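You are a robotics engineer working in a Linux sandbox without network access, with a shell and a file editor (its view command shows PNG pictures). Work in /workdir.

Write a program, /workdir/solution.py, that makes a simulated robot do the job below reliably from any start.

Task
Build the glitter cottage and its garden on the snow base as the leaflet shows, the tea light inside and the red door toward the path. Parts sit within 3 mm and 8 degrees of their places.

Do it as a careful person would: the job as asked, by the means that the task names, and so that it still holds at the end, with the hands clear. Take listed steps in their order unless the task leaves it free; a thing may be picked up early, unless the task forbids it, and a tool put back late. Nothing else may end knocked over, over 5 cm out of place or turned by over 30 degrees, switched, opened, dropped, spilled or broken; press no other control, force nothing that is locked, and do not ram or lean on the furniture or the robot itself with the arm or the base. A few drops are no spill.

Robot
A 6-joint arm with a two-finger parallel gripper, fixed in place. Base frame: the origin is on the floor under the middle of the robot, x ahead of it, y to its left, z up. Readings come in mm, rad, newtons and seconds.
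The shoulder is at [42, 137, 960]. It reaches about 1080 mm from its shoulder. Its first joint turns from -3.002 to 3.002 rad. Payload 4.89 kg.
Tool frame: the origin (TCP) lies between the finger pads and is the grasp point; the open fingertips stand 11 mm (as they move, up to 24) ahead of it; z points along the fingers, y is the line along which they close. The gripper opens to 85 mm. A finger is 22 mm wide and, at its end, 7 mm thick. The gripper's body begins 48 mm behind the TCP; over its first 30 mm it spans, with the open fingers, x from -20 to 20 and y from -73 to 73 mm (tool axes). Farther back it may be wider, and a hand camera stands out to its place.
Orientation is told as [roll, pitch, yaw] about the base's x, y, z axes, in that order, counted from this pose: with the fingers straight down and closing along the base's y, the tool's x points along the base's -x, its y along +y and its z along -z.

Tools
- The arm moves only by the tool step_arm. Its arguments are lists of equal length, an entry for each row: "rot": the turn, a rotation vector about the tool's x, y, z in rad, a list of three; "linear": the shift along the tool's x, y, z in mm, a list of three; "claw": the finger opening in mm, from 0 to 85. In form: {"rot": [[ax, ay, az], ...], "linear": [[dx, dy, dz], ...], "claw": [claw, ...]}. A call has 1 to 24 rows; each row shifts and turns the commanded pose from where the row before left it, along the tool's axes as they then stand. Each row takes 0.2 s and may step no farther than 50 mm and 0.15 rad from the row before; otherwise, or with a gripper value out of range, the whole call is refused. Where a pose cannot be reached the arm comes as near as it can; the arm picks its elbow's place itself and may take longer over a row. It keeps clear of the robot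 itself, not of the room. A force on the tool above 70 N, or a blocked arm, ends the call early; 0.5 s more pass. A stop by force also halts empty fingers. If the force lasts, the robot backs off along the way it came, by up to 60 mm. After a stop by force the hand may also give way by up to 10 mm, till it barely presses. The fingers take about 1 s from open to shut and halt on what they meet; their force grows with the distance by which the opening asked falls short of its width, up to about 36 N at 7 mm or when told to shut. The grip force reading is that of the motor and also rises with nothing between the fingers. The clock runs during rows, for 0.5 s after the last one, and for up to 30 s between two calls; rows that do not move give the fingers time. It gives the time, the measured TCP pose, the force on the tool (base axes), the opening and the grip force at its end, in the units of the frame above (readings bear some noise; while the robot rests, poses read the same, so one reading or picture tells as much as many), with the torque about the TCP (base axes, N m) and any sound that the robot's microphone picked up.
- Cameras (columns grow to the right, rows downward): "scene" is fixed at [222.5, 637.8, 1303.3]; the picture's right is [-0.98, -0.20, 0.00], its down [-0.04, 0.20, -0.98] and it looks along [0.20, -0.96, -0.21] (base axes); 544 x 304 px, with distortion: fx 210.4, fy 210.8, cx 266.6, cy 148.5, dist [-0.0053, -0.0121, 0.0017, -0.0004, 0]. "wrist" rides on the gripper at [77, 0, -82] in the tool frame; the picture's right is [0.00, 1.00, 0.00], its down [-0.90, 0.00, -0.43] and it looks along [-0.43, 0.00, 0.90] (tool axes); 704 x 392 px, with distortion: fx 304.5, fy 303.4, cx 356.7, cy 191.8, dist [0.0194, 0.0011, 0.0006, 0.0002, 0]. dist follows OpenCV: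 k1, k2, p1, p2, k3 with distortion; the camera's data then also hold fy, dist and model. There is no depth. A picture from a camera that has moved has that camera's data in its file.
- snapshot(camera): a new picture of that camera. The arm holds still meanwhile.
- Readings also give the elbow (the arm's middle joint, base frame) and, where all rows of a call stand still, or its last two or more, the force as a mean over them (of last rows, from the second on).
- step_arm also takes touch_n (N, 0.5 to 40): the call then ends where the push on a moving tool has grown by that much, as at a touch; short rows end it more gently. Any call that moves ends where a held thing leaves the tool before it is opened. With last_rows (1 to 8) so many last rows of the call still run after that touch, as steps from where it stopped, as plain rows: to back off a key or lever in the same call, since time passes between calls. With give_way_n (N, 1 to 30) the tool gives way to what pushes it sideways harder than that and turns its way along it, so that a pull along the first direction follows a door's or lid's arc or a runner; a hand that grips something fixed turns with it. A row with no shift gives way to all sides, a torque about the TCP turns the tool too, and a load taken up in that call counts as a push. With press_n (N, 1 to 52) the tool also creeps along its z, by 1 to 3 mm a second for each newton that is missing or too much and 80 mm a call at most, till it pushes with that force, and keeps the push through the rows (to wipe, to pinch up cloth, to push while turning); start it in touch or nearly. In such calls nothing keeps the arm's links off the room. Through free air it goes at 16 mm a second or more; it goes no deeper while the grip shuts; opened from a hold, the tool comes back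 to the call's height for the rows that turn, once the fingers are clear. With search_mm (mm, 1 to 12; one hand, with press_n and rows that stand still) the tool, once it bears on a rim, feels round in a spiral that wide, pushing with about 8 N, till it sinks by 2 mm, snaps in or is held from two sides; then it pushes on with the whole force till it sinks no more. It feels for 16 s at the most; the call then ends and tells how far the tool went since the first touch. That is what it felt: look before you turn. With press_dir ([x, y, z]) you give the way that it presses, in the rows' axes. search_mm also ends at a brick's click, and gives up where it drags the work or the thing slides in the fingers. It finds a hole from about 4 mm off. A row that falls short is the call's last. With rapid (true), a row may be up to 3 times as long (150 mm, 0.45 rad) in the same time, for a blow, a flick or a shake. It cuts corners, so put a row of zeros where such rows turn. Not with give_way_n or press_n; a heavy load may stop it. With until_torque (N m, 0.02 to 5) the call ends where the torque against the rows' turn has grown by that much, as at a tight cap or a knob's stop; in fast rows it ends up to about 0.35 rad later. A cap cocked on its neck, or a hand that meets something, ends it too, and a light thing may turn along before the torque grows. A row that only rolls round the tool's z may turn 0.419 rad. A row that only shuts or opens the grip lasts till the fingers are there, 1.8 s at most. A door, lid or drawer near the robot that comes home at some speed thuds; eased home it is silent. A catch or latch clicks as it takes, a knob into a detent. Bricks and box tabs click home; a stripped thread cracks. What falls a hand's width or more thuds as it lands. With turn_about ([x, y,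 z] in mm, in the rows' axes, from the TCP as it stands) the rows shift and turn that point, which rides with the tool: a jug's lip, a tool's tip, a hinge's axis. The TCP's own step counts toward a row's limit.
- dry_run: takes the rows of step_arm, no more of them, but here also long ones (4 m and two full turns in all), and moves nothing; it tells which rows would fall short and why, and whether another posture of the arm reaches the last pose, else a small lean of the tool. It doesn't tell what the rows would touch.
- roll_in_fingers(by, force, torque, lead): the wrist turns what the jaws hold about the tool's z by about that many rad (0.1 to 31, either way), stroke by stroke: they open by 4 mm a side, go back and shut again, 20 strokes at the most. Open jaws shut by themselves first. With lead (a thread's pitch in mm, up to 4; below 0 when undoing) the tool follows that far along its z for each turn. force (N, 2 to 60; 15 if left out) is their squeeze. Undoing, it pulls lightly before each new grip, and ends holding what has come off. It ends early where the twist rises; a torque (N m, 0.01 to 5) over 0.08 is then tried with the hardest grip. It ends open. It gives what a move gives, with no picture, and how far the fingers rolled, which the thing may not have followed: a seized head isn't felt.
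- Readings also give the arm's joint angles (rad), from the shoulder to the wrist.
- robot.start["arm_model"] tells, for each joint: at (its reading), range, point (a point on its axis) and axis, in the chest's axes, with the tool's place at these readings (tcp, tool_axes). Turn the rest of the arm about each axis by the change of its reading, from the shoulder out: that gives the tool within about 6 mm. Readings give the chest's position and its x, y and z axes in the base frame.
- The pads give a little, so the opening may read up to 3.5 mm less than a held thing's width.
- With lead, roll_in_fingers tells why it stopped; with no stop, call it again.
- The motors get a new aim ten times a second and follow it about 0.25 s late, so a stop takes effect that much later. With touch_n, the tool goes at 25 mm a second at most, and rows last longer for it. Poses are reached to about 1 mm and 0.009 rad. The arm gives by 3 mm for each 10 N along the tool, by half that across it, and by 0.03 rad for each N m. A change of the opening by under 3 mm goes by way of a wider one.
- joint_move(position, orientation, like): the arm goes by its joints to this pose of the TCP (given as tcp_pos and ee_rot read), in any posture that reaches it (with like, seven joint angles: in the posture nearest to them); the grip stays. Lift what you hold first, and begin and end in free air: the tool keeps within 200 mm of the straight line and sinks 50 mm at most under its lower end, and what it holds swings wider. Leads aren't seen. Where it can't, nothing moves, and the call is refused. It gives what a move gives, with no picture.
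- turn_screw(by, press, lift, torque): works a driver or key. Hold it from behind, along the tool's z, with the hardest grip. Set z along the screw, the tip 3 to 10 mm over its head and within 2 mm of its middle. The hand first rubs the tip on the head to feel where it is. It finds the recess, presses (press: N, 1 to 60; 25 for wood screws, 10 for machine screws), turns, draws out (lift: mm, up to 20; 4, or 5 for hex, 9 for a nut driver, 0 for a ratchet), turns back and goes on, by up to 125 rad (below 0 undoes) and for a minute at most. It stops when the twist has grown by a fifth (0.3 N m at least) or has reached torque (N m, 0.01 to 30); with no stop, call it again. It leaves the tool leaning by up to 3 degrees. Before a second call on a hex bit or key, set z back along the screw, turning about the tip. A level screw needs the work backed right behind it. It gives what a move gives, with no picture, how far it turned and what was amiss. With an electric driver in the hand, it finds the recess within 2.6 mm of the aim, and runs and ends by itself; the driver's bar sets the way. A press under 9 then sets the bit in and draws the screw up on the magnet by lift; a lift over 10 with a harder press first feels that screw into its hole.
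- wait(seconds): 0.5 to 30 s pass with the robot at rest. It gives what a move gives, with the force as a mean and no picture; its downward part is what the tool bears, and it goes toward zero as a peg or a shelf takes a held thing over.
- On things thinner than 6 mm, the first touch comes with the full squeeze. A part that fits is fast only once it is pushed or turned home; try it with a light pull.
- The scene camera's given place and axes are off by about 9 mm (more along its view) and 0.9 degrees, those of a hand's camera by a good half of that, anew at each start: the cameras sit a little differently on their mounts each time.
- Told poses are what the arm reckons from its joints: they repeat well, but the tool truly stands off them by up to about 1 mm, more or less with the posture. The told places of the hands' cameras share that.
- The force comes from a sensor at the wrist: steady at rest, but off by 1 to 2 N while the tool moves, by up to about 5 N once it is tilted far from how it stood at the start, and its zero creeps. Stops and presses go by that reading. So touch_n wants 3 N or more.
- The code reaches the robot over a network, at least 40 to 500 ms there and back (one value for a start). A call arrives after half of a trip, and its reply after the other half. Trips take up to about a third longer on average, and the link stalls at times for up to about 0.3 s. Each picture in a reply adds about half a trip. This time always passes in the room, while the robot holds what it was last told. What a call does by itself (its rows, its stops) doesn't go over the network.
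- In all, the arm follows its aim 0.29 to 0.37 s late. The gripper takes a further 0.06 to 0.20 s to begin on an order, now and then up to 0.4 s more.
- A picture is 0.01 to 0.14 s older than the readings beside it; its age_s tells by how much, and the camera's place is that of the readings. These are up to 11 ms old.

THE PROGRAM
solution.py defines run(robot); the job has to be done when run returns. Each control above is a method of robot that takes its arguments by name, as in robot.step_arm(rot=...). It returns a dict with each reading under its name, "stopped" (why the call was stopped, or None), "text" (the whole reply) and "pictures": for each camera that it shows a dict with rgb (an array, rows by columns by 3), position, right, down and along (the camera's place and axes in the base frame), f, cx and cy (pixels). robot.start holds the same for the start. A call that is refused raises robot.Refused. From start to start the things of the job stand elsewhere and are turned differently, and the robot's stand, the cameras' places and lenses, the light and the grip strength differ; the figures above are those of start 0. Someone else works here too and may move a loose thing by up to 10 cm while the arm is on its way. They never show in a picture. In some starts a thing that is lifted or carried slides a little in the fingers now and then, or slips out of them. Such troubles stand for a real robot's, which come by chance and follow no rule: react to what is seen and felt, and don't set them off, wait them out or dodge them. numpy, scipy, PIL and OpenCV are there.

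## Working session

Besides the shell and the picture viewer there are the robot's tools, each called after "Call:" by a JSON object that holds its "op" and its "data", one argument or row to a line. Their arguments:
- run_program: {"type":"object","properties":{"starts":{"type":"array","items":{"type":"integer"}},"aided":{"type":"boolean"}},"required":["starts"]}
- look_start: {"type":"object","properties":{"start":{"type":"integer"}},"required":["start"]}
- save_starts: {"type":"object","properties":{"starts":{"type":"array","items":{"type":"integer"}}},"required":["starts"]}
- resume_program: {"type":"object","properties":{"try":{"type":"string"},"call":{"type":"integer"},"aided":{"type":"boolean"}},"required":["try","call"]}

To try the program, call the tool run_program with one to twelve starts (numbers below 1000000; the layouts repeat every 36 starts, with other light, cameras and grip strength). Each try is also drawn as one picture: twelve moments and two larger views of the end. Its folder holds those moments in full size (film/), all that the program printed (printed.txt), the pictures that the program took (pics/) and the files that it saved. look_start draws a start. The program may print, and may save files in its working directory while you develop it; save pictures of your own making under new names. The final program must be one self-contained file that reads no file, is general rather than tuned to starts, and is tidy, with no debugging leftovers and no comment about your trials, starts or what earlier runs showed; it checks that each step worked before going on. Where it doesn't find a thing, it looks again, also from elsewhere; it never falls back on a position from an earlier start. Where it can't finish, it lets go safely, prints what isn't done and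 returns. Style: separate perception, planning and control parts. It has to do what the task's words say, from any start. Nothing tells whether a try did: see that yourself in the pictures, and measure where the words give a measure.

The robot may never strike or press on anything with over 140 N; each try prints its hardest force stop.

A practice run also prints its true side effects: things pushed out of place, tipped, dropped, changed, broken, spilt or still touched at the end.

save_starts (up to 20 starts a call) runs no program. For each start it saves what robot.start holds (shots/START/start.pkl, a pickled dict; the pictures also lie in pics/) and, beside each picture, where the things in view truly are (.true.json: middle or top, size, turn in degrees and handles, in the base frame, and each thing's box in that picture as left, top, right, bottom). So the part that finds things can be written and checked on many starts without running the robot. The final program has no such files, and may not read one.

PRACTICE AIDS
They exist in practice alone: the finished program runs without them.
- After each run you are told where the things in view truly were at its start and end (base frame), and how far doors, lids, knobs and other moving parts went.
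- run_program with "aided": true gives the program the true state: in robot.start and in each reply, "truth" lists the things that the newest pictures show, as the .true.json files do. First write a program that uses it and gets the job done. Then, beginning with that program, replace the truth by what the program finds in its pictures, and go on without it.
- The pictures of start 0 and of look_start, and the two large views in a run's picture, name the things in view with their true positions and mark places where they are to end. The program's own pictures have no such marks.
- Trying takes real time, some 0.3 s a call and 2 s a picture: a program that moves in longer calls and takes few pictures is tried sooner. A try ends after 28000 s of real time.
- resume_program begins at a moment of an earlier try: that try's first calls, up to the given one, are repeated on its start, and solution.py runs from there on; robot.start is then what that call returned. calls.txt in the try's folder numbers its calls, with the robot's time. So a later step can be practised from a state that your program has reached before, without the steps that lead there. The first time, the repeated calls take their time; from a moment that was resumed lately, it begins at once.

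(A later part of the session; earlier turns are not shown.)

```bash
cd /workdir && cat src/20_view.py src/25_fit.py src/30_table.py
```

```text
# =============================================================================
# Perception: pictures
# =============================================================================

# Each colour: log(green / red), log(green / blue), the spread of these, and the range of
# log brightness against the table's.
COLOURS = {
    "table": (0.45, 0.16, 0.07, -1.7, 0.8),
    "white": (0.0, 0.0, 0.06, 0.8, 3.2),
    "snow": (0.0, 0.03, 0.08, -0.8, 2.0),
    "shade": (0.1, 0.08, 0.1, -4.0, 0.6),
    "stone": (0.02, -0.04, 0.06, -0.6, 1.3),
    "socket": (-0.15, 0.3, 0.15, -2.5, 1.0),
    "ivory": (-0.11, 0.22, 0.07, -0.9, 2.3),
    "paper": (-0.07, 0.17, 0.09, 0.5, 2.6),
    "straw": (-0.17, 0.42, 0.07, -0.7, 1.3),
    "wood": (-0.44, 0.76, 0.1, -2.0, 1.0),
    "amber": (-0.6, 1.55, 0.2, -1.3, 1.2),
    "carrot": (-0.85, 0.6, 0.2, -1.6, 0.8),
    "pane": (-0.5, 1.0, 0.35, -1.3, 1.0),
    "fir": (0.85, 0.55, 0.1, -2.6, -0.5),
    "blue": (0.62, -0.26, 0.09, -2.0, 1.0),
    "pink": (-0.86, -0.12, 0.1, -2.0, 1.0),
    "red": (-1.45, 0.0, 0.22, -4.0, -0.7),
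    "black": (0.05, 0.03, 0.13, -6.0, -1.0),
}
USUAL_GREY = (-0.15, 0.17)


def likeness(tones, colour):
    """How well tones (as View.tones gives them) go with a colour, from 0 to 1."""
    u, v, spread, darkest, brightest = np.moveaxis(np.float32(COLOURS[colour] if isinstance(colour, str) else colour), -1, 0)
    brightness = tones[..., 2]
    spread = spread + 0.08 * np.hypot(u, v) + 0.05 * np.maximum(-1 - brightness, 0)
    off = ((tones[..., 0] - u) ** 2 + (tones[..., 1] - v) ** 2) / spread ** 2
    off += (np.maximum(np.maximum(darkest - brightness, brightness - brightest), 0) / 0.2) ** 2
    return 1 / (1 + (off / 4) ** 2)


def told_camera(picture):
    return frame(picture["position"], np.array([picture["right"], picture["down"], picture["along"]]).T)


class View:
    """A picture and where it was taken from. All wrist views share one mount, which calibration refines."""

    def __init__(self, picture, hand=None, mount=None, opening=None, before=None):
        self.hand = told_camera(picture) if hand is None else hand
        self.mount = np.eye(4) if mount is None else mount
        self.opening = opening
        self.light = (picture["rgb"].astype(np.float32) / 255) ** 2.2
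        self.size = np.array(self.light.shape[1::-1])
        self.focal = np.array([picture["f"], picture.get("fy", picture["f"])])
        self.middle = np.array([picture["cx"], picture["cy"]])
        self.distortion = np.array(picture.get("dist", np.zeros(5)), float)
        soft = cv2.GaussianBlur(self.light, (0, 0), 1.2)
        red, green, blue = np.moveaxis(np.log(soft + 0.002), -1, 0)
        hue = np.stack([green - red, green - blue], -1)
        self.grey = before.grey if before else USUAL_GREY if opening is None else np.median(hue[self.fingers(0)], axis=0)
        hue -= self.grey
        self.green = (hue[..., 0] > 0.34) & (hue.sum(-1) > 0.31) & (abs(hue[..., 1]) < 0.3)
        self.gain = before.gain if before else np.full(3, 10, np.float32)
        if self.green.mean() > 0.03:
            table = np.exp([-COLOURS["table"][0], 0, -COLOURS["table"][1]])
            self.gain = np.float32(table / np.median(soft[self.green], axis=0))
        self.tones = self.tone(cv2.GaussianBlur(self.light, (0, 0), 0.7))

    def tone(self, light):
        """Hue (two values) and brightness, on a log scale that the table's colour fixes."""
        red, green, blue = np.moveaxis(np.log(np.maximum(light, 0) * self.gain + 0.015), -1, 0)
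        return np.stack([green - red, green - blue, green], -1)

    @property
    def pose(self):
        return self.hand @ self.mount

    @property
    def eye(self):
        return self.pose[:3, 3]

    def lens(self, local):
        """Pixels of points given in the camera's frame."""
        k1, k2, p1, p2, k3 = self.distortion
        x, y = np.moveaxis(np.clip(local[..., :2] / np.maximum(local[..., 2:], 1e-3), -1.6, 1.6), -1, 0)
        r2 = x * x + y * y
        swell = 1 + r2 * (k1 + r2 * (k2 + r2 * k3))
        return self.middle + self.focal * np.stack([x * swell + 2 * p1 * x * y + p2 * (r2 + 2 * x * x),
                                                    y * swell + 2 * p2 * x * y + p1 * (r2 + 2 * y * y)], -1)

    def project(self, points):
        return self.lens(apply(inverse(self.pose), points))

    def rays(self, pixels):
        """Unit directions through pixels, in the base frame."""
        local = np.c_[(pixels - self.middle) / self.focal, np.ones(len(pixels))]
        for _ in range(3):
            local[:, :2] += (pixels - self.lens(local)) / self.focal
        return unit(local) @ self.pose[:3, :3].T

    def within(self, pixels, margin=1):
        return ((pixels >= margin) & (pixels <= self.size - 1 - margin)).all(-1)

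    @staticmethod
    def read(image, pixels, smooth=cv2.INTER_LINEAR):
        """Values of an image at a two-dimensional array of pixels."""
        return cv2.remap(image, pixels.astype(np.float32), None, smooth, borderMode=cv2.BORDER_REPLICATE)

    def fingers(self, margin=3):
        """Mask of what the fingers hide."""
        mask = np.zeros(self.light.shape[:2], np.uint8)
        if self.opening is not None:
            for piece in fingers_shape(round(self.opening)).pieces:
                corners = apply(inverse(self.mount), piece.corners)
                pixels = self.middle + self.focal * corners[:, :2] / np.maximum(corners[:, 2:], 8)
                cv2.fillConvexPoly(mask, cv2.convexHull(pixels.round().astype(np.int32)), 1)
        return cv2.dilate(mask, np.ones((2 * margin + 1,) * 2)) > 0


# =============================================================================
# Perception: fitting shapes to pictures
# =============================================================================

@dataclass(eq=False)
class Thing:
    """A solid and where it was last seen."""
    name: str
    solid: Solid
    pose: np.ndarray = None

    @property
    def centre(self):
        return apply(self.pose, self.solid.centre)

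    def at(self, pose):
        return Thing(self.name, self.solid, pose)


def cast(things, eye, rays):
    """For each ray: how far it goes, the number of the thing it meets (-1 for none), and the colour there."""
    depth, which, colour = np.full(len(rays), np.inf), np.full(len(rays), -1), np.full(len(rays), "table", "U8")
    for index, thing in enumerate(things):
        reach, piece = thing.solid.cast(apply(inverse(thing.pose), eye), rays @ thing.pose[:3, :3])
        nearer = reach < depth
        depth[nearer], which[nearer], colour[nearer] = reach[nearer], index, thing.solid.colours[piece[nearer]]
    return depth, which, colour


def in_sight(view, points):
    """Pixels of points, and whether each is in the picture and clear of the fingers."""
    pixels = view.project(points)
    clear = view.within(pixels, 4)
    columns, rows = pixels[clear].round().astype(int).T
    clear[clear] = ~view.fingers()[rows, columns]
    return pixels, clear


@dataclass
class Edges:
    """Points on a thing's edges, and where a picture shows each across its edge."""
    view: View
    points: np.ndarray
    pixels: np.ndarray
    normals: np.ndarray
    weights: np.ndarray
    found: np.ndarray

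    def misfit(self, pose, camera=None):
        local = apply(inverse(self.view.pose if camera is None else camera) @ pose, self.points)
        return ((self.view.lens(local) - self.pixels) * self.normals).sum(1)


def expected_edges(view, thing, others):
    """The visible outlines and creases of a thing: samples, pixel normals, weights, and colours on both sides."""
    points, along, faces, pieces, lengths, bare = thing.solid.rims
    planes = thing.solid.planes
    eye = apply(inverse(thing.pose), view.eye)
    facing = (planes[faces][..., :3] * unit(eye - points)[:, None]).sum(-1)
    normals = planes[faces][..., :3]
    crease = bare & (facing.min(1) > 0.15) & ((normals[:, 0] * normals[:, 1]).sum(1) < 0.85)
    world = apply(thing.pose, points)
    pixels, clear = in_sight(view, world)
    keep = clear & (crease | (facing[:, 0] * facing[:, 1] < 0))
    points, along, pieces, lengths, normals, crease, world, pixels = (
        column[keep] for column in (points, along, pieces, lengths, normals, crease, world, pixels))

    tangent = view.project(apply(thing.pose, points + 0.1 * along)) - pixels
    across = unit(tangent)[:, ::-1] * [1, -1]
    rise = normals @ thing.pose[2, :3]
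    lower = np.where(rise[:, 0] < rise[:, 1], 1, -1)[:, None] * (normals[:, 0] - normals[:, 1])
    middles = np.array([piece.corners.mean(0) for piece in thing.solid.pieces])[pieces]
    outward = np.where(crease[:, None], lower, unit(points - middles))
    across *= np.sign(((view.project(apply(thing.pose, points + 0.1 * outward)) - pixels) * across).sum(1))[:, None]

    rays = np.vstack([unit(world - view.eye), view.rays(pixels - 0.7 * across), view.rays(pixels + 1.2 * across)])
    depth, which, colour = (column.reshape(3, -1) for column in cast([thing] + others, view.eye, rays))
    distance = norm(world - view.eye)
    seam = (which[2] == 0) & (colour[2] == colour[1]) & (abs(depth[2] - distance) < 4)
    keep = ((depth[0] > distance - 0.25) & (which[1] == 0) & (colour[1] == thing.solid.colours[pieces])
            & (depth[2] > distance - 4) & (crease | ~seam))
    weights = np.minimum(lengths * norm(tangent) * 10 / 4, 1) * np.where(crease, 0.5, 1)
    return (column[keep] for column in (points, pixels, across, weights, colour[1], colour[2], crease))


def trace(view, thing, others, reach):
    """Looks for each expected edge within reach (mm) of its place."""
    points, pixels, across, weights, inside, outside, crease = expected_edges(view, thing, others)
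    if not len(points):
        return Edges(view, points, pixels, across, weights, np.zeros(0, bool))
    reach = max(1.5, reach * view.focal[0] / norm(thing.centre - view.eye))
    offsets = np.arange(-np.ceil(reach) - 3, np.ceil(reach) + 3.1, 0.5)
    light = view.read(view.light, pixels[:, None] + offsets[:, None] * across[:, None], cv2.INTER_CUBIC)
    sideways = across[:, None, ::-1] * [1, -1]
    for side in (-0.8, 0.8):
        light += view.read(view.light, pixels[:, None] + offsets[:, None] * across[:, None] + side * sideways,
                           cv2.INTER_CUBIC)
    light /= 3
    smooth = ndimage.uniform_filter1d(light, 3, axis=1)
    before, after, offsets = smooth[:, :-8], smooth[:, 8:], offsets[4:-4]

    # The step between the two sides, weighed by the noise in each channel, is steepest on the edge.
    step = unit((after - before) / (after + before + 0.01))
    slope = light[:, 2:] - light[:, :-2]
    left, steep, right = ((slope[:, 3 + k:slope.shape[1] - 3 + k] * step).sum(-1) for k in (-1, 0, 1))
    peak = (steep >= left) & (steep > right) & (steep > 0) & (abs(offsets) <= reach)
    before, after = view.tone(before), view.tone(after)
    contrast = norm((after - before) * [2, 2, 1])
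    inner, outer = (np.array([COLOURS[name] for name in names])[:, None] for names in (inside, outside))
    fitting = (0.1 + likeness(before, inner)) * (0.3 + likeness(after, outer))
    fitting *= np.where(crease[:, None] & (after[..., 2] > before[..., 2]), 0.3, 1)
    merit = peak * (contrast > 0.15) * contrast / (contrast + 0.5) * fitting / (1 + 0.5 * (offsets / reach) ** 2)
    best = np.arange(len(points)), merit.argmax(1)
    fraction = 0.5 * (left - right)[best] / np.minimum((left - 2 * steep + right)[best], -1e-9)
    shift = offsets[best[1]] + 0.5 * np.clip(fraction, -0.5, 0.5)
    return Edges(view, points, pixels + shift[:, None] * across, across, weights, merit[best] > 0.06)


def adjust(misfit, weights, spread, scale, start):
    """Parameters with these spreads about zero that make the misfits (pixels) small, outliers aside."""
    values = start.copy()
    for _ in range(6):
        errors = misfit(values)
        slopes = np.stack([(misfit(values + step) - errors) / 1e-4 for step in 1e-4 * np.eye(len(values))], 1)
        trust = weights / (1 + (errors / scale) ** 2) ** 2 / (0.6 * scale) ** 2
        stiffness = slopes.T @ (slopes * trust[:, None]) + np.diag(1 / spread ** 2)
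        values -= np.linalg.solve(stiffness, slopes.T @ (trust * errors) + values / spread ** 2)
    return values


@dataclass
class Fit:
    pose: np.ndarray
    support: float
    amount: float


def fit(thing, views, others, spread, reach=6.0, pivot=None):
    """Moves a thing, by about spread along and around the pivot's axes, till its edges lie on the pictures'."""
    pivot = thing.pose if pivot is None else pivot
    others = [other for other in others if other is not thing]
    spread, values = np.array(spread, float), np.zeros(6)

    def moved(six):
        return pivot @ nudge(six) @ inverse(pivot) @ thing.pose

    for span in [span for span in (reach, reach * 0.7, reach * 0.45, reach * 0.25) if span > 1] + [1.0, 0.7]:
        traces = [trace(view, thing.at(moved(values)), others, span) for view in views]
        weights = np.concatenate([edges.weights * edges.found for edges in traces])

        def misfit(six):
            return np.concatenate([edges.misfit(moved(six)) for edges in traces])

        values = adjust(misfit, weights, spread, 0.7 * span + 0.1, values)
    amount = sum(edges.weights.sum() for edges in traces)
    return Fit(moved(values), weights @ (abs(misfit(values)) < 1) / max(amount, 1), amount)


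def calibrate(base, views, others):
    """Refines the camera's mount, which the views share, together with the base's pose."""
    mount, start = views[0].mount.copy(), base.pose
    spread, values = np.array([4, 4, 4, 0.012, 0.012, 0.012, 20, 20, 20, 0.002, 0.002, 0.1]), np.zeros(12)
    poses = [fit(base, [view], others, (10, 10, 10, 0.02, 0.02, 0.05), 14).pose for view in views]
    traces = [trace(view, base.at(pose), others, 1.0) for view, pose in zip(views, poses)]
    weights = np.concatenate([edges.weights * edges.found * (abs(edges.misfit(pose)) < 0.7)
                              for edges, pose in zip(traces, poses)])

    def misfit(twelve):
        return np.concatenate([edges.misfit(start @ nudge(twelve[6:]), edges.view.hand @ mount @ nudge(twelve[:6]))
                               for edges in traces])

    for scale in (10, 2, 0.8):
        values = adjust(misfit, weights, spread, scale, values)
    views[0].mount[:] = mount @ nudge(values[:6])
    base.pose = start @ nudge(values[6:])
    return weights @ (abs(misfit(values)) < 1) / max(sum(edges.weights.sum() for edges in traces), 1)


# =============================================================================
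# Perception: the table
# =============================================================================

USUAL_TABLE_HEIGHT = 750.0


def green_ground(views, height):
    """Points (x, y) of the largest patch at this height that some picture shows in the table's hue."""
    step = 4.0
    grid = np.stack(np.meshgrid(np.arange(-300, 1500, step), np.arange(-1300, 1300, step), [height]), -1)[:, :, 0]
    patch = np.zeros(grid.shape[:2], bool)
    for view in views:
        pixels = view.project(grid)
        patch |= (view.read(view.green.astype(np.uint8), pixels, cv2.INTER_NEAREST) > 0) & view.within(pixels)
    patch = ndimage.binary_opening(patch, np.ones((7, 7)))
    groups, count = ndimage.label(ndimage.binary_dilation(patch, iterations=12))
    if not count:
        return np.zeros((0, 2))
    return grid[patch & (groups == 1 + np.bincount(groups[patch])[1:].argmax())][:, :2]


@dataclass
class Table:
    """The table top: x of its frame points away from the robot, y to the left."""
    pose: np.ndarray
    half: np.ndarray

    @classmethod
    def around(cls, points, height):
        centre, sides, degrees = cv2.minAreaRect(points.astype(np.float32))
        away = np.arctan2(centre[1], centre[0])
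        yaw = away + wrap(np.radians(degrees) - away, np.pi / 2)
        swapped = abs(wrap(yaw - np.radians(degrees), np.pi)) > 1
        return cls(upright(*centre, height, yaw), np.array(sides[::-1] if swapped else sides) / 2 + 2)

    @property
    def height(self):
        return self.pose[2, 3]

    @property
    def yaw(self):
        return yaw_of(self.pose)

    def point(self, depth, side, rise=0.0):
        """A point by its shares (-1 to 1) of the table's half depth and half width."""
        return apply(self.pose, [depth * self.half[0], side * self.half[1], rise])

    def margin(self, points):
        """How far points lie inside the table's edges."""
        return (self.half - abs(apply(inverse(self.pose), points)[..., :2])).min(-1)
```

```bash
cd /workdir && cat src/35_search.py src/40_scene.py
```

```text
# =============================================================================
# Perception: finding things
# =============================================================================

def evidence(tones, colour):
    """Above zero for tones of this colour, near zero for other things, below for the bare table."""
    if colour == "table":
        return likeness(tones, "table") - 0.5
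    return likeness(tones, colour) - 0.6 * likeness(tones, "table") - 0.25


def agreement(thing, views, others, colours=None):
    """Mean evidence over the visible skin of a thing (or its parts of these colours), and that area in pixels."""
    points, normals, names = thing.solid.skin
    chosen = np.isin(names, colours) if colours else names != "shade"
    if not chosen.any():
        return 0.0, 0.0
    points, normals, names = apply(thing.pose, points[chosen]), normals[chosen] @ thing.pose[:3, :3].T, names[chosen]
    others = [other for other in others if other is not thing]
    total = area = 0.0
    for view in views:
        pixels, clear = in_sight(view, points)
        rays, distance = unit(points - view.eye), norm(points - view.eye)
        clear &= (normals * rays).sum(1) < -0.1
        clear[clear] = cast([thing] + others, view.eye, rays[clear])[0] > distance[clear] - 0.5
        weights = -(normals * rays).sum(1) * (view.focal[0] / distance) ** 2 * thing.solid.skin_area
        tones = view.read(view.tones, pixels[None])[0]
        for name in set(names[clear]):
            pick = clear & (names == name)
            total += weights[pick] @ evidence(tones[pick], name)
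        area += weights[clear].sum()
    return total / max(area, 1.0), area


def silhouette(view, things):
    """Mask of what these things cover."""
    mask = np.zeros(view.light.shape[:2], np.uint8)
    for thing in things:
        for piece in thing.solid.pieces:
            local = apply(inverse(view.pose) @ thing.pose, piece.corners)
            if local[:, 2].min() > 5:
                cv2.fillConvexPoly(mask, cv2.convexHull(view.lens(local).round().astype(np.int32)), 1)
    return mask > 0


class Search:
    """Finds things on the table by laying their coloured skin over maps of it made from several views."""

    STEP = 2.5

    def __init__(self, views, table):
        self.views, self.table = views, table
        self.axes = [np.arange(-half - 30, half + 30, self.STEP) for half in table.half]
        self.grid = np.stack(np.meshgrid(*self.axes, [0.0], indexing="ij"), -1)[:, :, 0]
        self.pixels = {}
        self.open = [self.table_mask(view) & ~view.fingers(5) for view in views]
        self.spots = apply(table.pose, self.grid)
        self.free = table.margin(self.spots) > 0

    def table_mask(self, view):
        rows, columns = np.indices(view.light.shape[:2])[:, ::4, ::4]
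        rays = view.rays(np.c_[columns.ravel(), rows.ravel()] + 1.5)
        ground = view.eye + rays * ((self.table.height - view.eye[2]) / np.minimum(rays[:, 2:], -1e-3))
        mask = (self.table.margin(ground) > 8).reshape(rows.shape)
        return cv2.resize(mask.astype(np.uint8), view.size, interpolation=cv2.INTER_NEAREST) > 0

    def explain(self, things):
        """What these things cover no longer speaks for or against any other."""
        for view, mask in zip(self.views, self.open):
            mask &= ~ndimage.binary_dilation(silhouette(view, things), iterations=2)
        for thing in things:
            local = apply(inverse(thing.pose), self.spots)[..., :2]
            if lean_of(thing.pose) < 0.2:
                self.free &= ((local < thing.solid.low[:2]) | (local > thing.solid.high[:2])).any(-1)

    def layer(self, maps, height):
        """The views' evidence, summed, for each spot of the table at this height above it."""
        if height not in self.pixels:
            points = apply(self.table.pose, self.grid + UP * height)
            self.pixels[height] = [view.project(points).astype(np.float32) for view in self.views]
        return sum(cv2.remap(image, pixels, None, cv2.INTER_LINEAR) for image, pixels in zip(maps, self.pixels[height]))

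    def template(self, things, count):
        """Skin points of things that are posed about the origin, with weights, and a rim of bare table."""
        points, weights, colours = [], [], []
        for thing in things:
            skin, normals, names = thing.solid.skin
            upward = normals @ thing.pose[2, :3]
            keep = (upward > -0.3) & (names != "shade")
            points.append(apply(thing.pose, skin[keep]))
            weights.append((0.4 + upward[keep]) * thing.solid.skin_area)
            colours.append(names[keep])
        points, weights, colours = map(np.concatenate, (points, weights, colours))
        for name in set(colours):
            weights[colours == name] /= weights[colours == name].sum() ** 0.4
        pick = np.searchsorted(np.cumsum(weights), (np.arange(count) + 0.5) / count * weights.sum())
        around = np.array([heading(angle)[:2] for angle in np.linspace(0, 2 * np.pi, 16, endpoint=False)])
        hull = ConvexHull((points[:, None, :2] + 9 * around).reshape(-1, 2))
        outline = hull.points[np.r_[hull.vertices, hull.vertices[0]]]
        along = np.r_[0, np.cumsum(norm(np.diff(outline, axis=0)))]
        stations = np.linspace(0, along[-1], count // 3, endpoint=False)
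        rim = np.c_[np.interp(stations, along, outline[:, 0]), np.interp(stations, along, outline[:, 1]), 0 * stations]
        return np.vstack([points[pick], rim]), np.r_[colours[pick], ["table"] * len(rim)]

    def candidates(self, things, yaws=(0.0,), count=150):
        """Yields poses on the table for things that are posed about the origin, the likeliest first."""
        points, colours = self.template(things, count)
        maps = {name: [np.float32(evidence(view.tones, name) * mask) for view, mask in zip(self.views, self.open)]
                for name in set(colours)}
        border = int(norm(points[:, :2]).max() / self.STEP) + 2
        keys = [(name, 4 * round(height / 4)) for name, height in zip(colours, points[:, 2])]
        layers = {key: np.pad(self.layer(maps[key[0]], key[1]), border) for key in set(keys)}
        rows, columns = self.free.shape
        scores = np.zeros((len(yaws), rows, columns), np.float32)
        for score, yaw in zip(scores, yaws):
            offsets = border + np.round(points @ turn(UP * (yaw - self.table.yaw)).T / self.STEP).astype(int)
            for key, (row, column, _) in zip(keys, offsets):
                score += layers[key][row:row + rows, column:column + columns]
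        best = np.where(self.free, scores.max(0), -np.inf)
        while best.max() > 0:
            spot = np.unravel_index(best.argmax(), best.shape)
            yield upright(*self.spots[spot], yaws[scores[:, spot[0], spot[1]].argmax()])
            best[norm(self.spots - self.spots[spot]) < 14] = -np.inf


# =============================================================================
# Perception: what is where
# =============================================================================

ROUND_ON_TABLE = (4, 4, 0.4, 0.002, 0.002, 0.001)
FLAT_ON_TABLE = (4, 4, 0.4, 0.002, 0.002, 0.05)
IN_GROOVE = (4, 1.2, 0.4, 0.03, 0.003, 0.015)


@dataclass(eq=False)
class Part(Thing):
    """A part of the kit. It is loose, stands on the rack or base, or is held."""
    kind: Kind = None
    holder: Thing = None
    seat: Seat = None

    @property
    def spread(self):
        return IN_GROOVE if self.kind.flat else FLAT_ON_TABLE if self.kind.sides else ROUND_ON_TABLE


def turns(count, span=2 * np.pi):
    return np.arange(count) * span / count


class Scene:
    """The table and all that is on it, as last seen."""

    def __init__(self):
        self.table = None
        self.base = Thing("snow base", base_shape())
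        self.rack = Thing("rack", rack_shape())
        self.leaflet = Thing("leaflet", leaflet_shape())
        self.parts = [Part(seat.kind.name, seat.kind.solid, kind=seat.kind) for seat in LEAFLET_ORDER]

    def things(self, *but):
        return [thing for thing in [self.base, self.rack, self.leaflet] + self.parts
                if thing.pose is not None and thing not in but]

    def riders(self, holder):
        return [part for part in self.parts if part.holder is holder]

    def move(self, thing, pose):
        """Notes a thing's new pose; what stands on it goes along."""
        for part in self.riders(thing):
            part.pose = pose @ inverse(thing.pose) @ part.pose
        thing.pose = pose

    def assembly(self, thing, lift=0.0):
        """A thing and its riders, posed about the origin."""
        origin = frame(UP * lift)
        return [thing.at(origin)] + [part.at(origin @ inverse(thing.pose) @ part.pose) for part in self.riders(thing)]

    def fit_at(self, thing, pose, views, spread, reach):
        """Fits a thing from a guessed pose, with its riders along."""
        riders = self.riders(thing)
        others = self.things(thing, *riders) + [part.at(pose @ inverse(thing.pose) @ part.pose) for part in riders]
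        return fit(thing.at(pose), views, others, spread, reach)

    def find_base(self, search, rise=0.5):
        guesses = search.candidates(self.assembly(self.base, BASE_HEIGHT), turns(72), 300)
        for guess in itertools.islice(guesses, 2):
            fits = [self.fit_at(self.base, guess @ upright(0, 0, BASE_HEIGHT, yaw), search.views,
                                (10, 10, rise, 0.002, 0.002, 0.1), 10) for yaw in turns(2)]
            best = max(fits, key=lambda result: result.support)
            note("base", [round(f.support, 2) for f in fits], best.pose[:3, 3])  #DBG
            if best.support > 0.65:
                self.move(self.base, best.pose)
                return True
        return False

    def find_leaflet(self, search):
        yaws = self.table.yaw + np.linspace(-0.6, 0.6, 25)
        for guess in itertools.islice(search.candidates([self.leaflet.at(np.eye(4))], yaws), 1):
            self.leaflet.pose = self.fit_at(self.leaflet, guess, search.views, (8, 8, 1, 0.002, 0.01, 0.05), 12).pose
            note("leaflet", self.leaflet.pose[:3, 3], agreement(self.leaflet, search.views, self.things()))  #DBG
            return agreement(self.leaflet, search.views, self.things())[0] > 0.2
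        return False

    def find_rack(self, search):
        """The rack's rails look alike, so of its likely places the one counts that also explains its plates."""
        rack, views = self.rack, search.views
        yaws = turns(36, np.pi) + self.table.yaw - np.pi
        guess = next(search.candidates([rack.at(np.eye(4))], yaws), None)
        if guess is None:
            return False
        plates = [part for part in self.parts if part.kind.flat and part.pose is None]
        fits = [fit(rack.at(guess @ frame((0, slip, 0))), views[:3], self.things(rack), FLAT_ON_TABLE, 6)
                for slip in range(-24, 25, 8)]
        tried, best = [], (0.5, None, None)
        for result in sorted(fits, key=lambda result: -result.support):
            if len(tried) < 3 and all(gap_between(result.pose, pose)[0] > 3 for pose in tried):
                tried.append(result.pose)
                rack.pose = result.pose
                merit = self.find_plates(views)
                result = fit(rack, views[:3], self.things(), FLAT_ON_TABLE, 2)
                note("rack", result.pose[:2, 3], result.support, merit)  #DBG
                if result.support + merit > best[0]:
                    best = result.support + merit, result.pose, [part.pose for part in plates]
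                for part in plates:
                    part.pose = part.holder = None
        rack.pose = best[1]
        for part, pose in zip(plates, best[2] or ()):
            part.pose, part.holder = pose, None if pose is None else rack
        return rack.pose is not None

    def find_plates(self, views):
        """Tells which plate stands in which groove of the rack; gives the sum of their supports."""
        total = 0.0
        for groove in GROOVES:
            place = self.rack.pose @ frame((0, groove, RACK_FLOOR))
            missing = {part.kind: part for part in self.parts if part.kind.flat and part.pose is None}
            guesses = [(part, place @ upright(0, 0, 0, yaw))
                       for part in missing.values() for yaw in turns(2 // part.kind.alike)]
            merits = [np.prod(agreement(part.at(pose), views, self.things()))
                      + 4 * np.prod(agreement(part.at(pose), views, self.things(), ["red", "pane"]))
                      for part, pose in guesses]
            if guesses and max(merits) > 0:
                part, pose = guesses[np.argmax(merits)]
                result = self.fit_at(part, pose, views, IN_GROOVE, 5)
                if result.support > 0.45:
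                    part.pose, part.holder = result.pose, self.rack
                    total += result.support
        return total

    def find_loose(self, part, search):
        best, floor = None, 0.75
        for guess in itertools.islice(search.candidates([part.at(np.eye(4))], turns(24, np.pi) if part.kind.sides else [0]), 4):
            result = self.fit_at(part, guess, search.views, part.spread, 5)
            match, area = agreement(part.at(result.pose), search.views, self.things())
            merit = result.support + min(match, 0.3)
            note("  loose", part.name, result.pose[:2, 3], result.support, match, area)  #DBG
            if merit > floor and match > 0.05 and area > 100:
                best, floor = result.pose, merit
            if floor > 1.05:
                break
        part.pose = best

    def find_all(self, views, held=None):
        """Finds everything afresh, but for what is held. Tells whether the large things were all there."""
        for part in self.parts:
            if not part.seat and part is not held:
                part.pose = part.holder = None
        search = Search(views, self.table)
        whole = True
        for thing, find in ((self.base, self.find_base), (self.leaflet, self.find_leaflet), (self.rack, self.find_rack)):
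            whole &= find(search)
            if thing.pose is not None:
                search.explain([thing] + self.riders(thing))
        for kind in (ROOF, TEA_LIGHT, SNOWMAN, CREAM_TREE, GREEN_TREE, LANTERN):
            for part in self.parts:
                if part.kind is kind and part.pose is None:
                    self.find_loose(part, search)
                    search.explain([part] if part.pose is not None else [])
        return whole

    def gone(self, view, *but):
        """The things that are not where the view should show them."""
        missed = []
        for thing in self.things(*but):
            match, area = agreement(thing, [view], self.things())
            if area > 250 and match < -0.1:
                note("gone", thing.name, match, area)  #DBG
                missed.append(thing)
        return missed

    def find_nose(self, snowman, views):
        """Turns the snowman's pose to where the pictures show its nose; tells how sure that is."""
        yaws = turns(120)
        nose = np.array([(0, -reach, 37) for reach in (11.5, 12.5, 13.5, 14.5)])
        points = np.vstack([apply(snowman.pose @ upright(0, 0, 0, yaw), nose) for yaw in yaws])
        score = np.zeros(len(points))
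        for view in views:
            pixels, clear = in_sight(view, points)
            distance = norm(points - view.eye)
            depth, _, colour = cast(self.things(), view.eye, unit(points - view.eye))
            clear &= (depth > distance) | (colour == "carrot")
            tones = view.read(view.tones, pixels[None])[0]
            score += clear * (likeness(tones, "carrot") - 0.1) * (view.focal[0] / distance) ** 2
        score = ndimage.gaussian_filter1d(score.reshape(len(yaws), -1).mean(1), 1.5, mode="wrap")
        snowman.pose = snowman.pose @ upright(0, 0, 0, yaws[score.argmax()])
        note("nose", np.degrees(yaw_of(snowman.pose)), score.max())  #DBG
        return score.max()
```

```bash
cd /workdir && cat src/50_kin.py src/55_plan.py src/70_arm.py
```

```text
# =============================================================================
# Planning
# =============================================================================

class Kinematics:
    """Closed-form kinematics of the six-joint arm, elbow up, from the robot's own model."""

    def __init__(self, start):
        model = start["arm_model"]
        points = np.array(model["point"]) + start["chest position"]
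        lateral = heading(model["at"][0] + np.pi / 2)
        flat = points - np.outer((points - points[0]) @ lateral, lateral)
        self.origin = points[0]
        self.upper_arm = norm(flat[3] - flat[1])
        self.forearm = norm(flat[4] - flat[3])
        self.wrist_link = norm(flat[6] - flat[5] - np.array(model["axis"][6]) * (
            (flat[6] - flat[5]) @ model["axis"][6]))
        self.tool_length = (np.array(model["tcp"]) - model["point"][5]) @ model["axis"][6]
        self.side_offset = (points[5] - points[0]) @ lateral
        self.limits = np.array(model["range"])[[0, 1, 3, 4, 5, 6]]

    def solve(self, poses):
        """For a stack of tool poses: joint angles, spare reach, and points along the arm."""
        poses = np.asarray(poses).reshape(-1, 4, 4)
        tool_x, tool_z = poses[:, :3, 0], poses[:, :3, 2]
        centre = poses[:, :3, 3] - self.tool_length * tool_z - self.origin
        radius = np.maximum(norm(centre[:, :2]), self.side_offset + 1)
        pan = np.arctan2(centre[:, 1], centre[:, 0]) - np.arcsin(self.side_offset / radius)
        radial = np.stack([np.cos(pan), np.sin(pan), 0 * pan], 1)
        lateral = np.cross(UP, radial)
        link = unit(np.cross(tool_z, lateral))
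        wrist = centre - self.wrist_link * link - self.side_offset * lateral
        out, up = (wrist * radial).sum(1), wrist[:, 2]
        span = np.hypot(out, up)
        a, b = self.upper_arm, self.forearm
        bend = np.arccos(np.clip((span ** 2 - a * a - b * b) / (2 * a * b), -1, 1))
        lift = np.arctan2(out, up) - np.arctan2(b * np.sin(bend), a + b * np.cos(bend))
        pitch = lift + bend + np.arctan2(link[:, 2], (link * radial).sum(1))
        swing = np.arccos(np.clip((tool_z * lateral).sum(1), -1, 1))
        roll = np.arctan2((tool_x * np.cross(link, tool_z)).sum(1), -(tool_x * link).sum(1))
        joints = np.stack([pan, lift, bend, pitch, swing, roll], 1)
        elbow = a * (np.sin(lift)[:, None] * radial + np.cos(lift)[:, None] * UP)
        links = dict(elbow=elbow + self.origin, wrist=wrist + self.origin, centre=centre + self.origin,
                     lateral=lateral, link=link)
        return joints, a + b - span, links

    def rotation(self, joints):
        pan, lift, bend, pitch, swing, roll = joints
        return (turn(UP * pan) @ turn([0, lift + bend - pitch, 0]) @ turn([np.pi / 2 - swing, 0, 0])
                @ FINGERS_DOWN @ turn(UP * roll))

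    def reachable(self, poses, spare=6.0):
        joints, reach, _ = self.solve(poses)
        inside = (joints > self.limits[:, 0] + 0.06) & (joints < self.limits[:, 1] - 0.06)
        return inside.all(1) & (reach > spare)

    def sweep(self, a, b, step=40.0):
        """Poses from just after a up to b that turn the wrist the way its joints allow."""
        (first, last), _, links = self.solve([a, b])
        count = max(norm(b[:3, 3] - a[:3, 3]) / step, norm(np.diff(links["centre"], axis=0))[0] / step,
                    abs(last - first)[3:].sum() / 0.12, gap_between(a, b)[1] / 0.12, 1)
        poses = []
        for share in np.linspace(0, 1, int(np.ceil(count)) + 1)[1:-1]:
            rotation = self.rotation(first + share * (last - first))
            position = links["centre"].T @ [1 - share, share] + self.tool_length * rotation[:, 2]
            position[2] = a[2, 3] + share * (b[2, 3] - a[2, 3])
            poses.append(frame(position, rotation))
        return poses + [b]



@dataclass
class Transfer:
    """How a part gets to a pose: the hand's pose in the part's frame, and what it costs."""
    part: Part
    grip: np.ndarray
    goal: np.ndarray
    cost: float


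class Planner:
    """Chooses grips, viewpoints and ways that the arm can reach and that keep clear of everything."""

    AMPLE = 25.0

    def __init__(self, kinematics, scene):
        self.kinematics, self.scene = kinematics, scene

    def arm_spheres(self, poses):
        """Centres of spheres of 50 mm radius that cover the wrist and the forearm."""
        links = self.kinematics.solve(poses)[2]
        centre, wrist, elbow, tool = links["centre"], links["wrist"], links["elbow"], poses[:, :3, 2]
        corner = centre - self.kinematics.wrist_link * links["link"]
        return np.stack([centre + 60 * tool, centre, centre - 25 * tool, (centre + corner) / 2, corner,
                         corner - 25 * links["link"], (corner + wrist) / 2, wrist, wrist - 25 * links["lateral"]]
                        + [wrist + share * (elbow - wrist) for share in (0.15, 0.3, 0.5, 0.75, 1)], 1)

    def wall_room(self, points):
        """Distance from the walls, which stand at the table's back and at its end away from the rack."""
        table, rack = self.scene.table, self.scene.rack
        local = apply(inverse(table.pose), points)
        side = 1 if rack.pose is None else np.sign(apply(inverse(table.pose), rack.pose[:3, 3])[1])
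        return np.minimum(table.half[0] - local[..., 0], table.half[1] + side * local[..., 1]) - 4

    def room(self, poses, bodies, obstacles):
        """For each pose of the hand, how near the arm and the bodies on it (solid, pose in hand) come to anything."""
        poses = np.asarray(poses).reshape(-1, 4, 4)
        spheres = self.arm_spheres(poses)
        room = np.minimum(self.AMPLE, self.wall_room(spheres).min(1) - 50)
        for thing in obstacles:
            near = norm(spheres - thing.centre) < thing.solid.radius + 50 + self.AMPLE
            if near.any():
                np.minimum.at(room, near.nonzero()[0], thing.solid.distance(apply(inverse(thing.pose), spheres[near])) - 50)
        for solid, place in bodies:
            placed = poses @ place
            corners = solid.corners @ placed[:, :3, :3].transpose(0, 2, 1) + placed[:, None, :3, 3]
            room = np.minimum(room, self.wall_room(corners).min(1))
            room = np.minimum(room, 3 * (corners[..., 2].min(1) - self.scene.table.height))
            low, high = corners.min(1) - self.AMPLE, corners.max(1) + self.AMPLE
            for thing in obstacles:
                probes = apply(thing.pose, thing.solid.probes)
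                near = (low < probes.max(0)).all(1) & (high > probes.min(0)).all(1) & (room > 0)
                for index in near.nonzero()[0]:
                    inside = probes[((probes > low[index]) & (probes < high[index])).all(1)]
                    room[index] = min(room[index],
                                      solid.distance(apply(inverse(placed[index]), inside)).min(initial=self.AMPLE),
                                      thing.solid.distance(apply(inverse(thing.pose), corners[index])).min())
        return room

    def bodies(self, opening, held=None):
        """The hand, and the held part as (part, its pose in the hand)."""
        return [(hand_shape(round(opening)), np.eye(4))] + ([(held[0].solid, held[1])] if held else [])

    def passable(self, poses, bodies, obstacles, margin):
        if not self.kinematics.reachable(poses, 3).all():
            return False
        turning = abs(np.diff(self.kinematics.solve(poses)[0], axis=0))
        return turning.max(initial=0) < 1 and self.room(poses, bodies, obstacles).min() > margin

    def exits(self, pose, bodies, obstacles):
        """Yields ways from a pose up to where the hand passes over all the parts."""
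        lowest = min(apply(pose @ place, solid.corners)[:, 2].min() for solid, place in bodies)
        tops = [apply(part.pose, part.solid.corners)[:, 2].max() for part in obstacles if isinstance(part, Part)]
        needed = max(0.0, max(tops, default=self.scene.table.height + 105) + 22 - lowest)
        margin = min(8, self.room(pose, bodies, obstacles)[0] - 2)
        inward = unit((self.kinematics.origin - pose[:3, 3]) * [1, 1, 0])
        middle = unit((self.scene.table.point(-1.3, 0) - pose[:3, 3]) * [1, 1, 0])
        pulls = [0 * UP] + [way * length for length in (30, 70, 130, 220) for way in (inward, middle)]
        for extra, pull in itertools.product((0, 70), pulls):
            for share in (0.7, 0.35, 0.0) if pull.any() and needed else (0.0,):
                bend, end = raised(pose, share * needed), shifted(pose, UP * (needed + extra) + pull)
                way = [pose] + (line_of_poses(pose, bend, 20) if share else []) + line_of_poses(bend, end, 20)
                if self.passable(way, bodies, obstacles, margin):
                    yield way
                    break

    def route(self, start, goal, opening, held=None):
        """Poses that lead from start to goal over the top of everything."""
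        bodies, obstacles = self.bodies(opening, held), self.scene.things(*([held[0]] if held else []))
        outs, ins = (self.exits(pose, bodies, obstacles) for pose in (start, goal))
        ways_out, ways_in = [], []
        for _ in range(14):
            ways_out += itertools.islice(outs, 1)
            ways_in += itertools.islice(ins, 1)
            pairs = [(out, back) for out in ways_out[-1:] for back in ways_in] + [
                (out, back) for out in ways_out[:-1] for back in ways_in[-1:]]
            for out, back in pairs:
                crossing = self.kinematics.sweep(out[-1], back[-1])
                margin = min(15, self.room([out[-1], back[-1]], bodies, obstacles).min() - 1)
                if self.passable(crossing, bodies, obstacles, margin):
                    return out[1:] + out[-1:] + crossing + back[::-1]
        raise Trouble("no clear way for the arm")

    def viewpoints(self, target, distances, tilts, mount, opening=WIDE_OPEN, held=None, headroom=0.0):
        """Reachable, clear poses of the hand from which the camera looks at a target."""
        poses = []
        for distance, tilt, azimuth, roll in itertools.product(distances, tilts, turns(12), turns(8)):
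            sight = heading(azimuth + self.scene.table.yaw) * np.sin(tilt) - UP * np.cos(tilt)
            rotation = turn(sight * roll) @ hand_rotation(azimuth + self.scene.table.yaw, tilt - CAMERA_SLANT)
            if rotation[2, 2] < -0.62:
                poses.append(frame(target - sight * distance - rotation @ mount[:3, 3], rotation))
        poses = np.array(poses)
        poses = poses[self.comfortable(poses, 15)]
        bodies = self.bodies(opening, held)
        lowest = np.min([(poses @ place)[:, 2, :3] @ solid.corners.T + (poses @ place)[:, 2, 3:]
                         for solid, place in bodies[:1]], axis=(0, 2))
        poses = poses[lowest > self.scene.table.height + headroom]
        return poses[self.room(poses, bodies, self.scene.things(*([held[0]] if held else []))) >= self.AMPLE]

    def overlook(self, eye, target, mount):
        """The hand's pose with the camera at eye, or as near to it as the arm gets, looking at the target."""
        for _ in range(30):
            sight = target - eye
            yaw = self.scene.table.yaw + np.clip(wrap(np.arctan2(sight[1], sight[0]) - self.scene.table.yaw), -0.6, 0.6)
            rotation = hand_rotation(yaw, np.arctan2(sight @ heading(yaw), -sight[2]) - CAMERA_SLANT)
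            pose = frame(eye - rotation @ mount[:3, 3], rotation)
            if self.comfortable(pose, 15)[0]:
                break
            eye = eye + 15 * unit((self.kinematics.origin - eye) * [1, 1, 0.3])
        return pose

    def comfortable(self, poses, spare=5.0):
        """Whether poses are reached with something to spare in every joint."""
        joints = self.kinematics.solve(poses)[0]
        return self.kinematics.reachable(poses, spare) & (abs(joints[:, 5]) < 2.85) & (abs(joints[:, 4] - np.pi / 2) < 1.1)

    def strain(self, hands, rises, opening, obstacles):
        """For poses of the hand, and the lifts above them: a cost for tight reach and room; inf where it fails."""
        hands = np.asarray(hands)
        cost = np.zeros(len(hands))
        for rise in rises:
            poses = hands + frame(UP * rise) - np.eye(4)
            cost[~self.comfortable(poses)] = np.inf
            live = np.isfinite(cost)
            if live.any():
                room = self.room(poses[live], self.bodies(opening), obstacles)
                spare = self.kinematics.solve(poses[live])[1]
                cost[live] = np.maximum(cost[live], np.where(
                    room > 2.5, 8 / np.maximum(room, 1) + 3 / spare, np.inf))
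        return cost

    def transfers(self, part, goals, pitches, depth, ignore=()):
        """For each pitch, the cheapest way to take the part from where it is to one of the goals, if any."""
        kind, obstacles = part.kind, self.scene.things(part, *ignore)
        yaws = turns(kind.sides or 24)
        if kind is SNOWMAN:
            yaws = yaws[abs(np.cos(yaws)) < 0.9]
        for pitch in pitches:
            grips = np.array([kind.grip(yaw, pitch) for yaw in yaws])
            picking = self.strain(part.pose @ grips, (0, 20, kind.overhead), kind.ajar, obstacles)
            if not np.isfinite(picking).any():
                continue
            hands = np.array([goal @ grips for goal in goals])
            placing = self.strain(hands.reshape(-1, 4, 4), (0, depth + 30), kind.ajar - 4, obstacles).reshape(len(goals), -1)
            rolls = self.kinematics.solve(part.pose @ grips)[0][:, 5]
            place_rolls = self.kinematics.solve(hands)[0][:, 5].reshape(len(goals), -1)
            if kind.alike:
                costs = picking + placing + 0.03 * abs(place_rolls - rolls)
                goal, grip = np.unravel_index(costs.argmin(), costs.shape)
                best = Transfer(part, grips[grip], goals[goal], costs.min())
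            else:
                costs = picking + placing[..., None] + 0.03 * abs(place_rolls[..., None] - rolls)
                goal, end, grip = np.unravel_index(costs.argmin(), costs.shape)
                best = Transfer(part, grips[grip], goals[goal] @ upright(0, 0, 0, yaws[end] - yaws[grip]), costs.min())
            if np.isfinite(best.cost):
                best.cost += 1.5 * abs(pitch) + 2 * max(0, -pitch)
                yield best

    def seating(self, part, seat):
        """The cheapest way to take a part straight to its seat, or None."""
        goals = [self.scene.base.pose @ seat.pose @ upright(0, 0, 0, yaw) for yaw in turns(part.kind.alike or 1)]
        pitches = (0, 8, 16) if part.kind is TEA_LIGHT else (0, 10, -10, 20, 30)
        if part.kind.flat:
            pitches += (-20, -30, 40, -40)
        ignore = [self.scene.base] if part.kind is TEA_LIGHT else []
        return min(self.transfers(part, goals, np.radians(pitches), seat.depth, ignore),
                   key=lambda transfer: transfer.cost, default=None)


# =============================================================================
# Control
# =============================================================================

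class Arm:
    """Moves the arm through lists of poses, and takes pictures."""

    def __init__(self, robot):
        self.robot = robot
        self.reply = robot.start
        self.aim = self.pose
        self.claw = WIDE_OPEN
        picture = robot.start["pictures"]["wrist"]
        self.mount = inverse(self.pose) @ told_camera(picture)
        self.view = View(picture, self.pose, self.mount, self.opening)

    @property
    def pose(self):
        return told_pose(self.reply)

    @property
    def opening(self):
        return self.reply["opening"]

    @property
    def force(self):
        return np.array(self.reply.get("mean force", self.reply["contact_force"]))

    def follow(self, poses, rest=1, **options):
        """Goes through the poses and rests. Tells why it was stopped, or None."""
        poses = list(poses) + [poses[-1] if len(poses) else self.aim] * rest
        for first in range(0, len(poses), 24):
            batch = poses[first:first + 24]
            rows = np.array([as_six(inverse(a) @ b) for a, b in zip([self.aim] + batch, batch)])
            self.reply = self.robot.step_arm(rot=rows[:, 3:].tolist(), linear=rows[:, :3].tolist(),
                                             claw=[self.claw] * len(batch), **options)
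            distance, angle = gap_between(batch[-1], self.pose)
            astray = distance > 10 or angle > 0.06
            self.aim = self.pose if self.reply["stopped"] or astray else batch[-1]
            if self.reply["stopped"] or astray:
                return self.reply["stopped"] or "the arm fell short"
        return None

    def shift(self, shift, step=20.0, **options):
        return self.follow(line_of_poses(self.aim, shifted(self.aim, shift), step), **options)

    def correct(self, goal, step=20.0, **options):
        """Goes straight to a goal, allowing for how far the arm now stands off its aim."""
        aim = frame(self.aim[:3, 3] + goal[:3, 3] - self.pose[:3, 3], goal[:3, :3] @ self.pose[:3, :3].T @ self.aim[:3, :3])
        return self.follow(line_of_poses(self.aim, aim, step), **options)

    def settle(self, point, goal, tolerance):
        """Brings a point of the tool over a goal, more finely than the arm's smallest step.

        A correction of less than a millimetre is ignored by the arm, but after a small detour along
        one axis it lands anew on that axis. tolerance is a matrix that maps errors (x, y) to a size of 1.
        """
        bias = np.zeros((2, 2))
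        for attempt in range(24):
            error = (apply(self.pose, point) - goal)[:2]
            if norm(tolerance @ error) < 1 + attempt / 20:
                break
            radial = unit(self.pose[:2, 3])
            axes = np.array([radial, [-radial[1], radial[0]]])
            parts = axes @ error
            axis = np.argmax(norm(axes @ tolerance.T) * abs(parts))
            bias[axis] += 1
            way = np.r_[axes[axis], 0]
            end = shifted(self.aim, -way * parts[axis] / (1 if abs(parts[axis]) > 0.8 else 1 + bias[axis, 0] / 2))
            detour = shifted(end, way * (3 + 0.37 * (attempt % 5)))
            self.follow([detour, detour, end], rest=1)
        note("   settled", attempt, error)  #DBG

    def grip(self, claw):
        self.claw = float(np.clip(claw, 0, WIDE_OPEN))
        self.follow([], rest=3)

    def picture(self):
        picture = self.robot.snapshot(camera="wrist")["pictures"]["wrist"]
        self.view = View(picture, self.pose, self.mount, self.opening, self.view)
        return self.view
```

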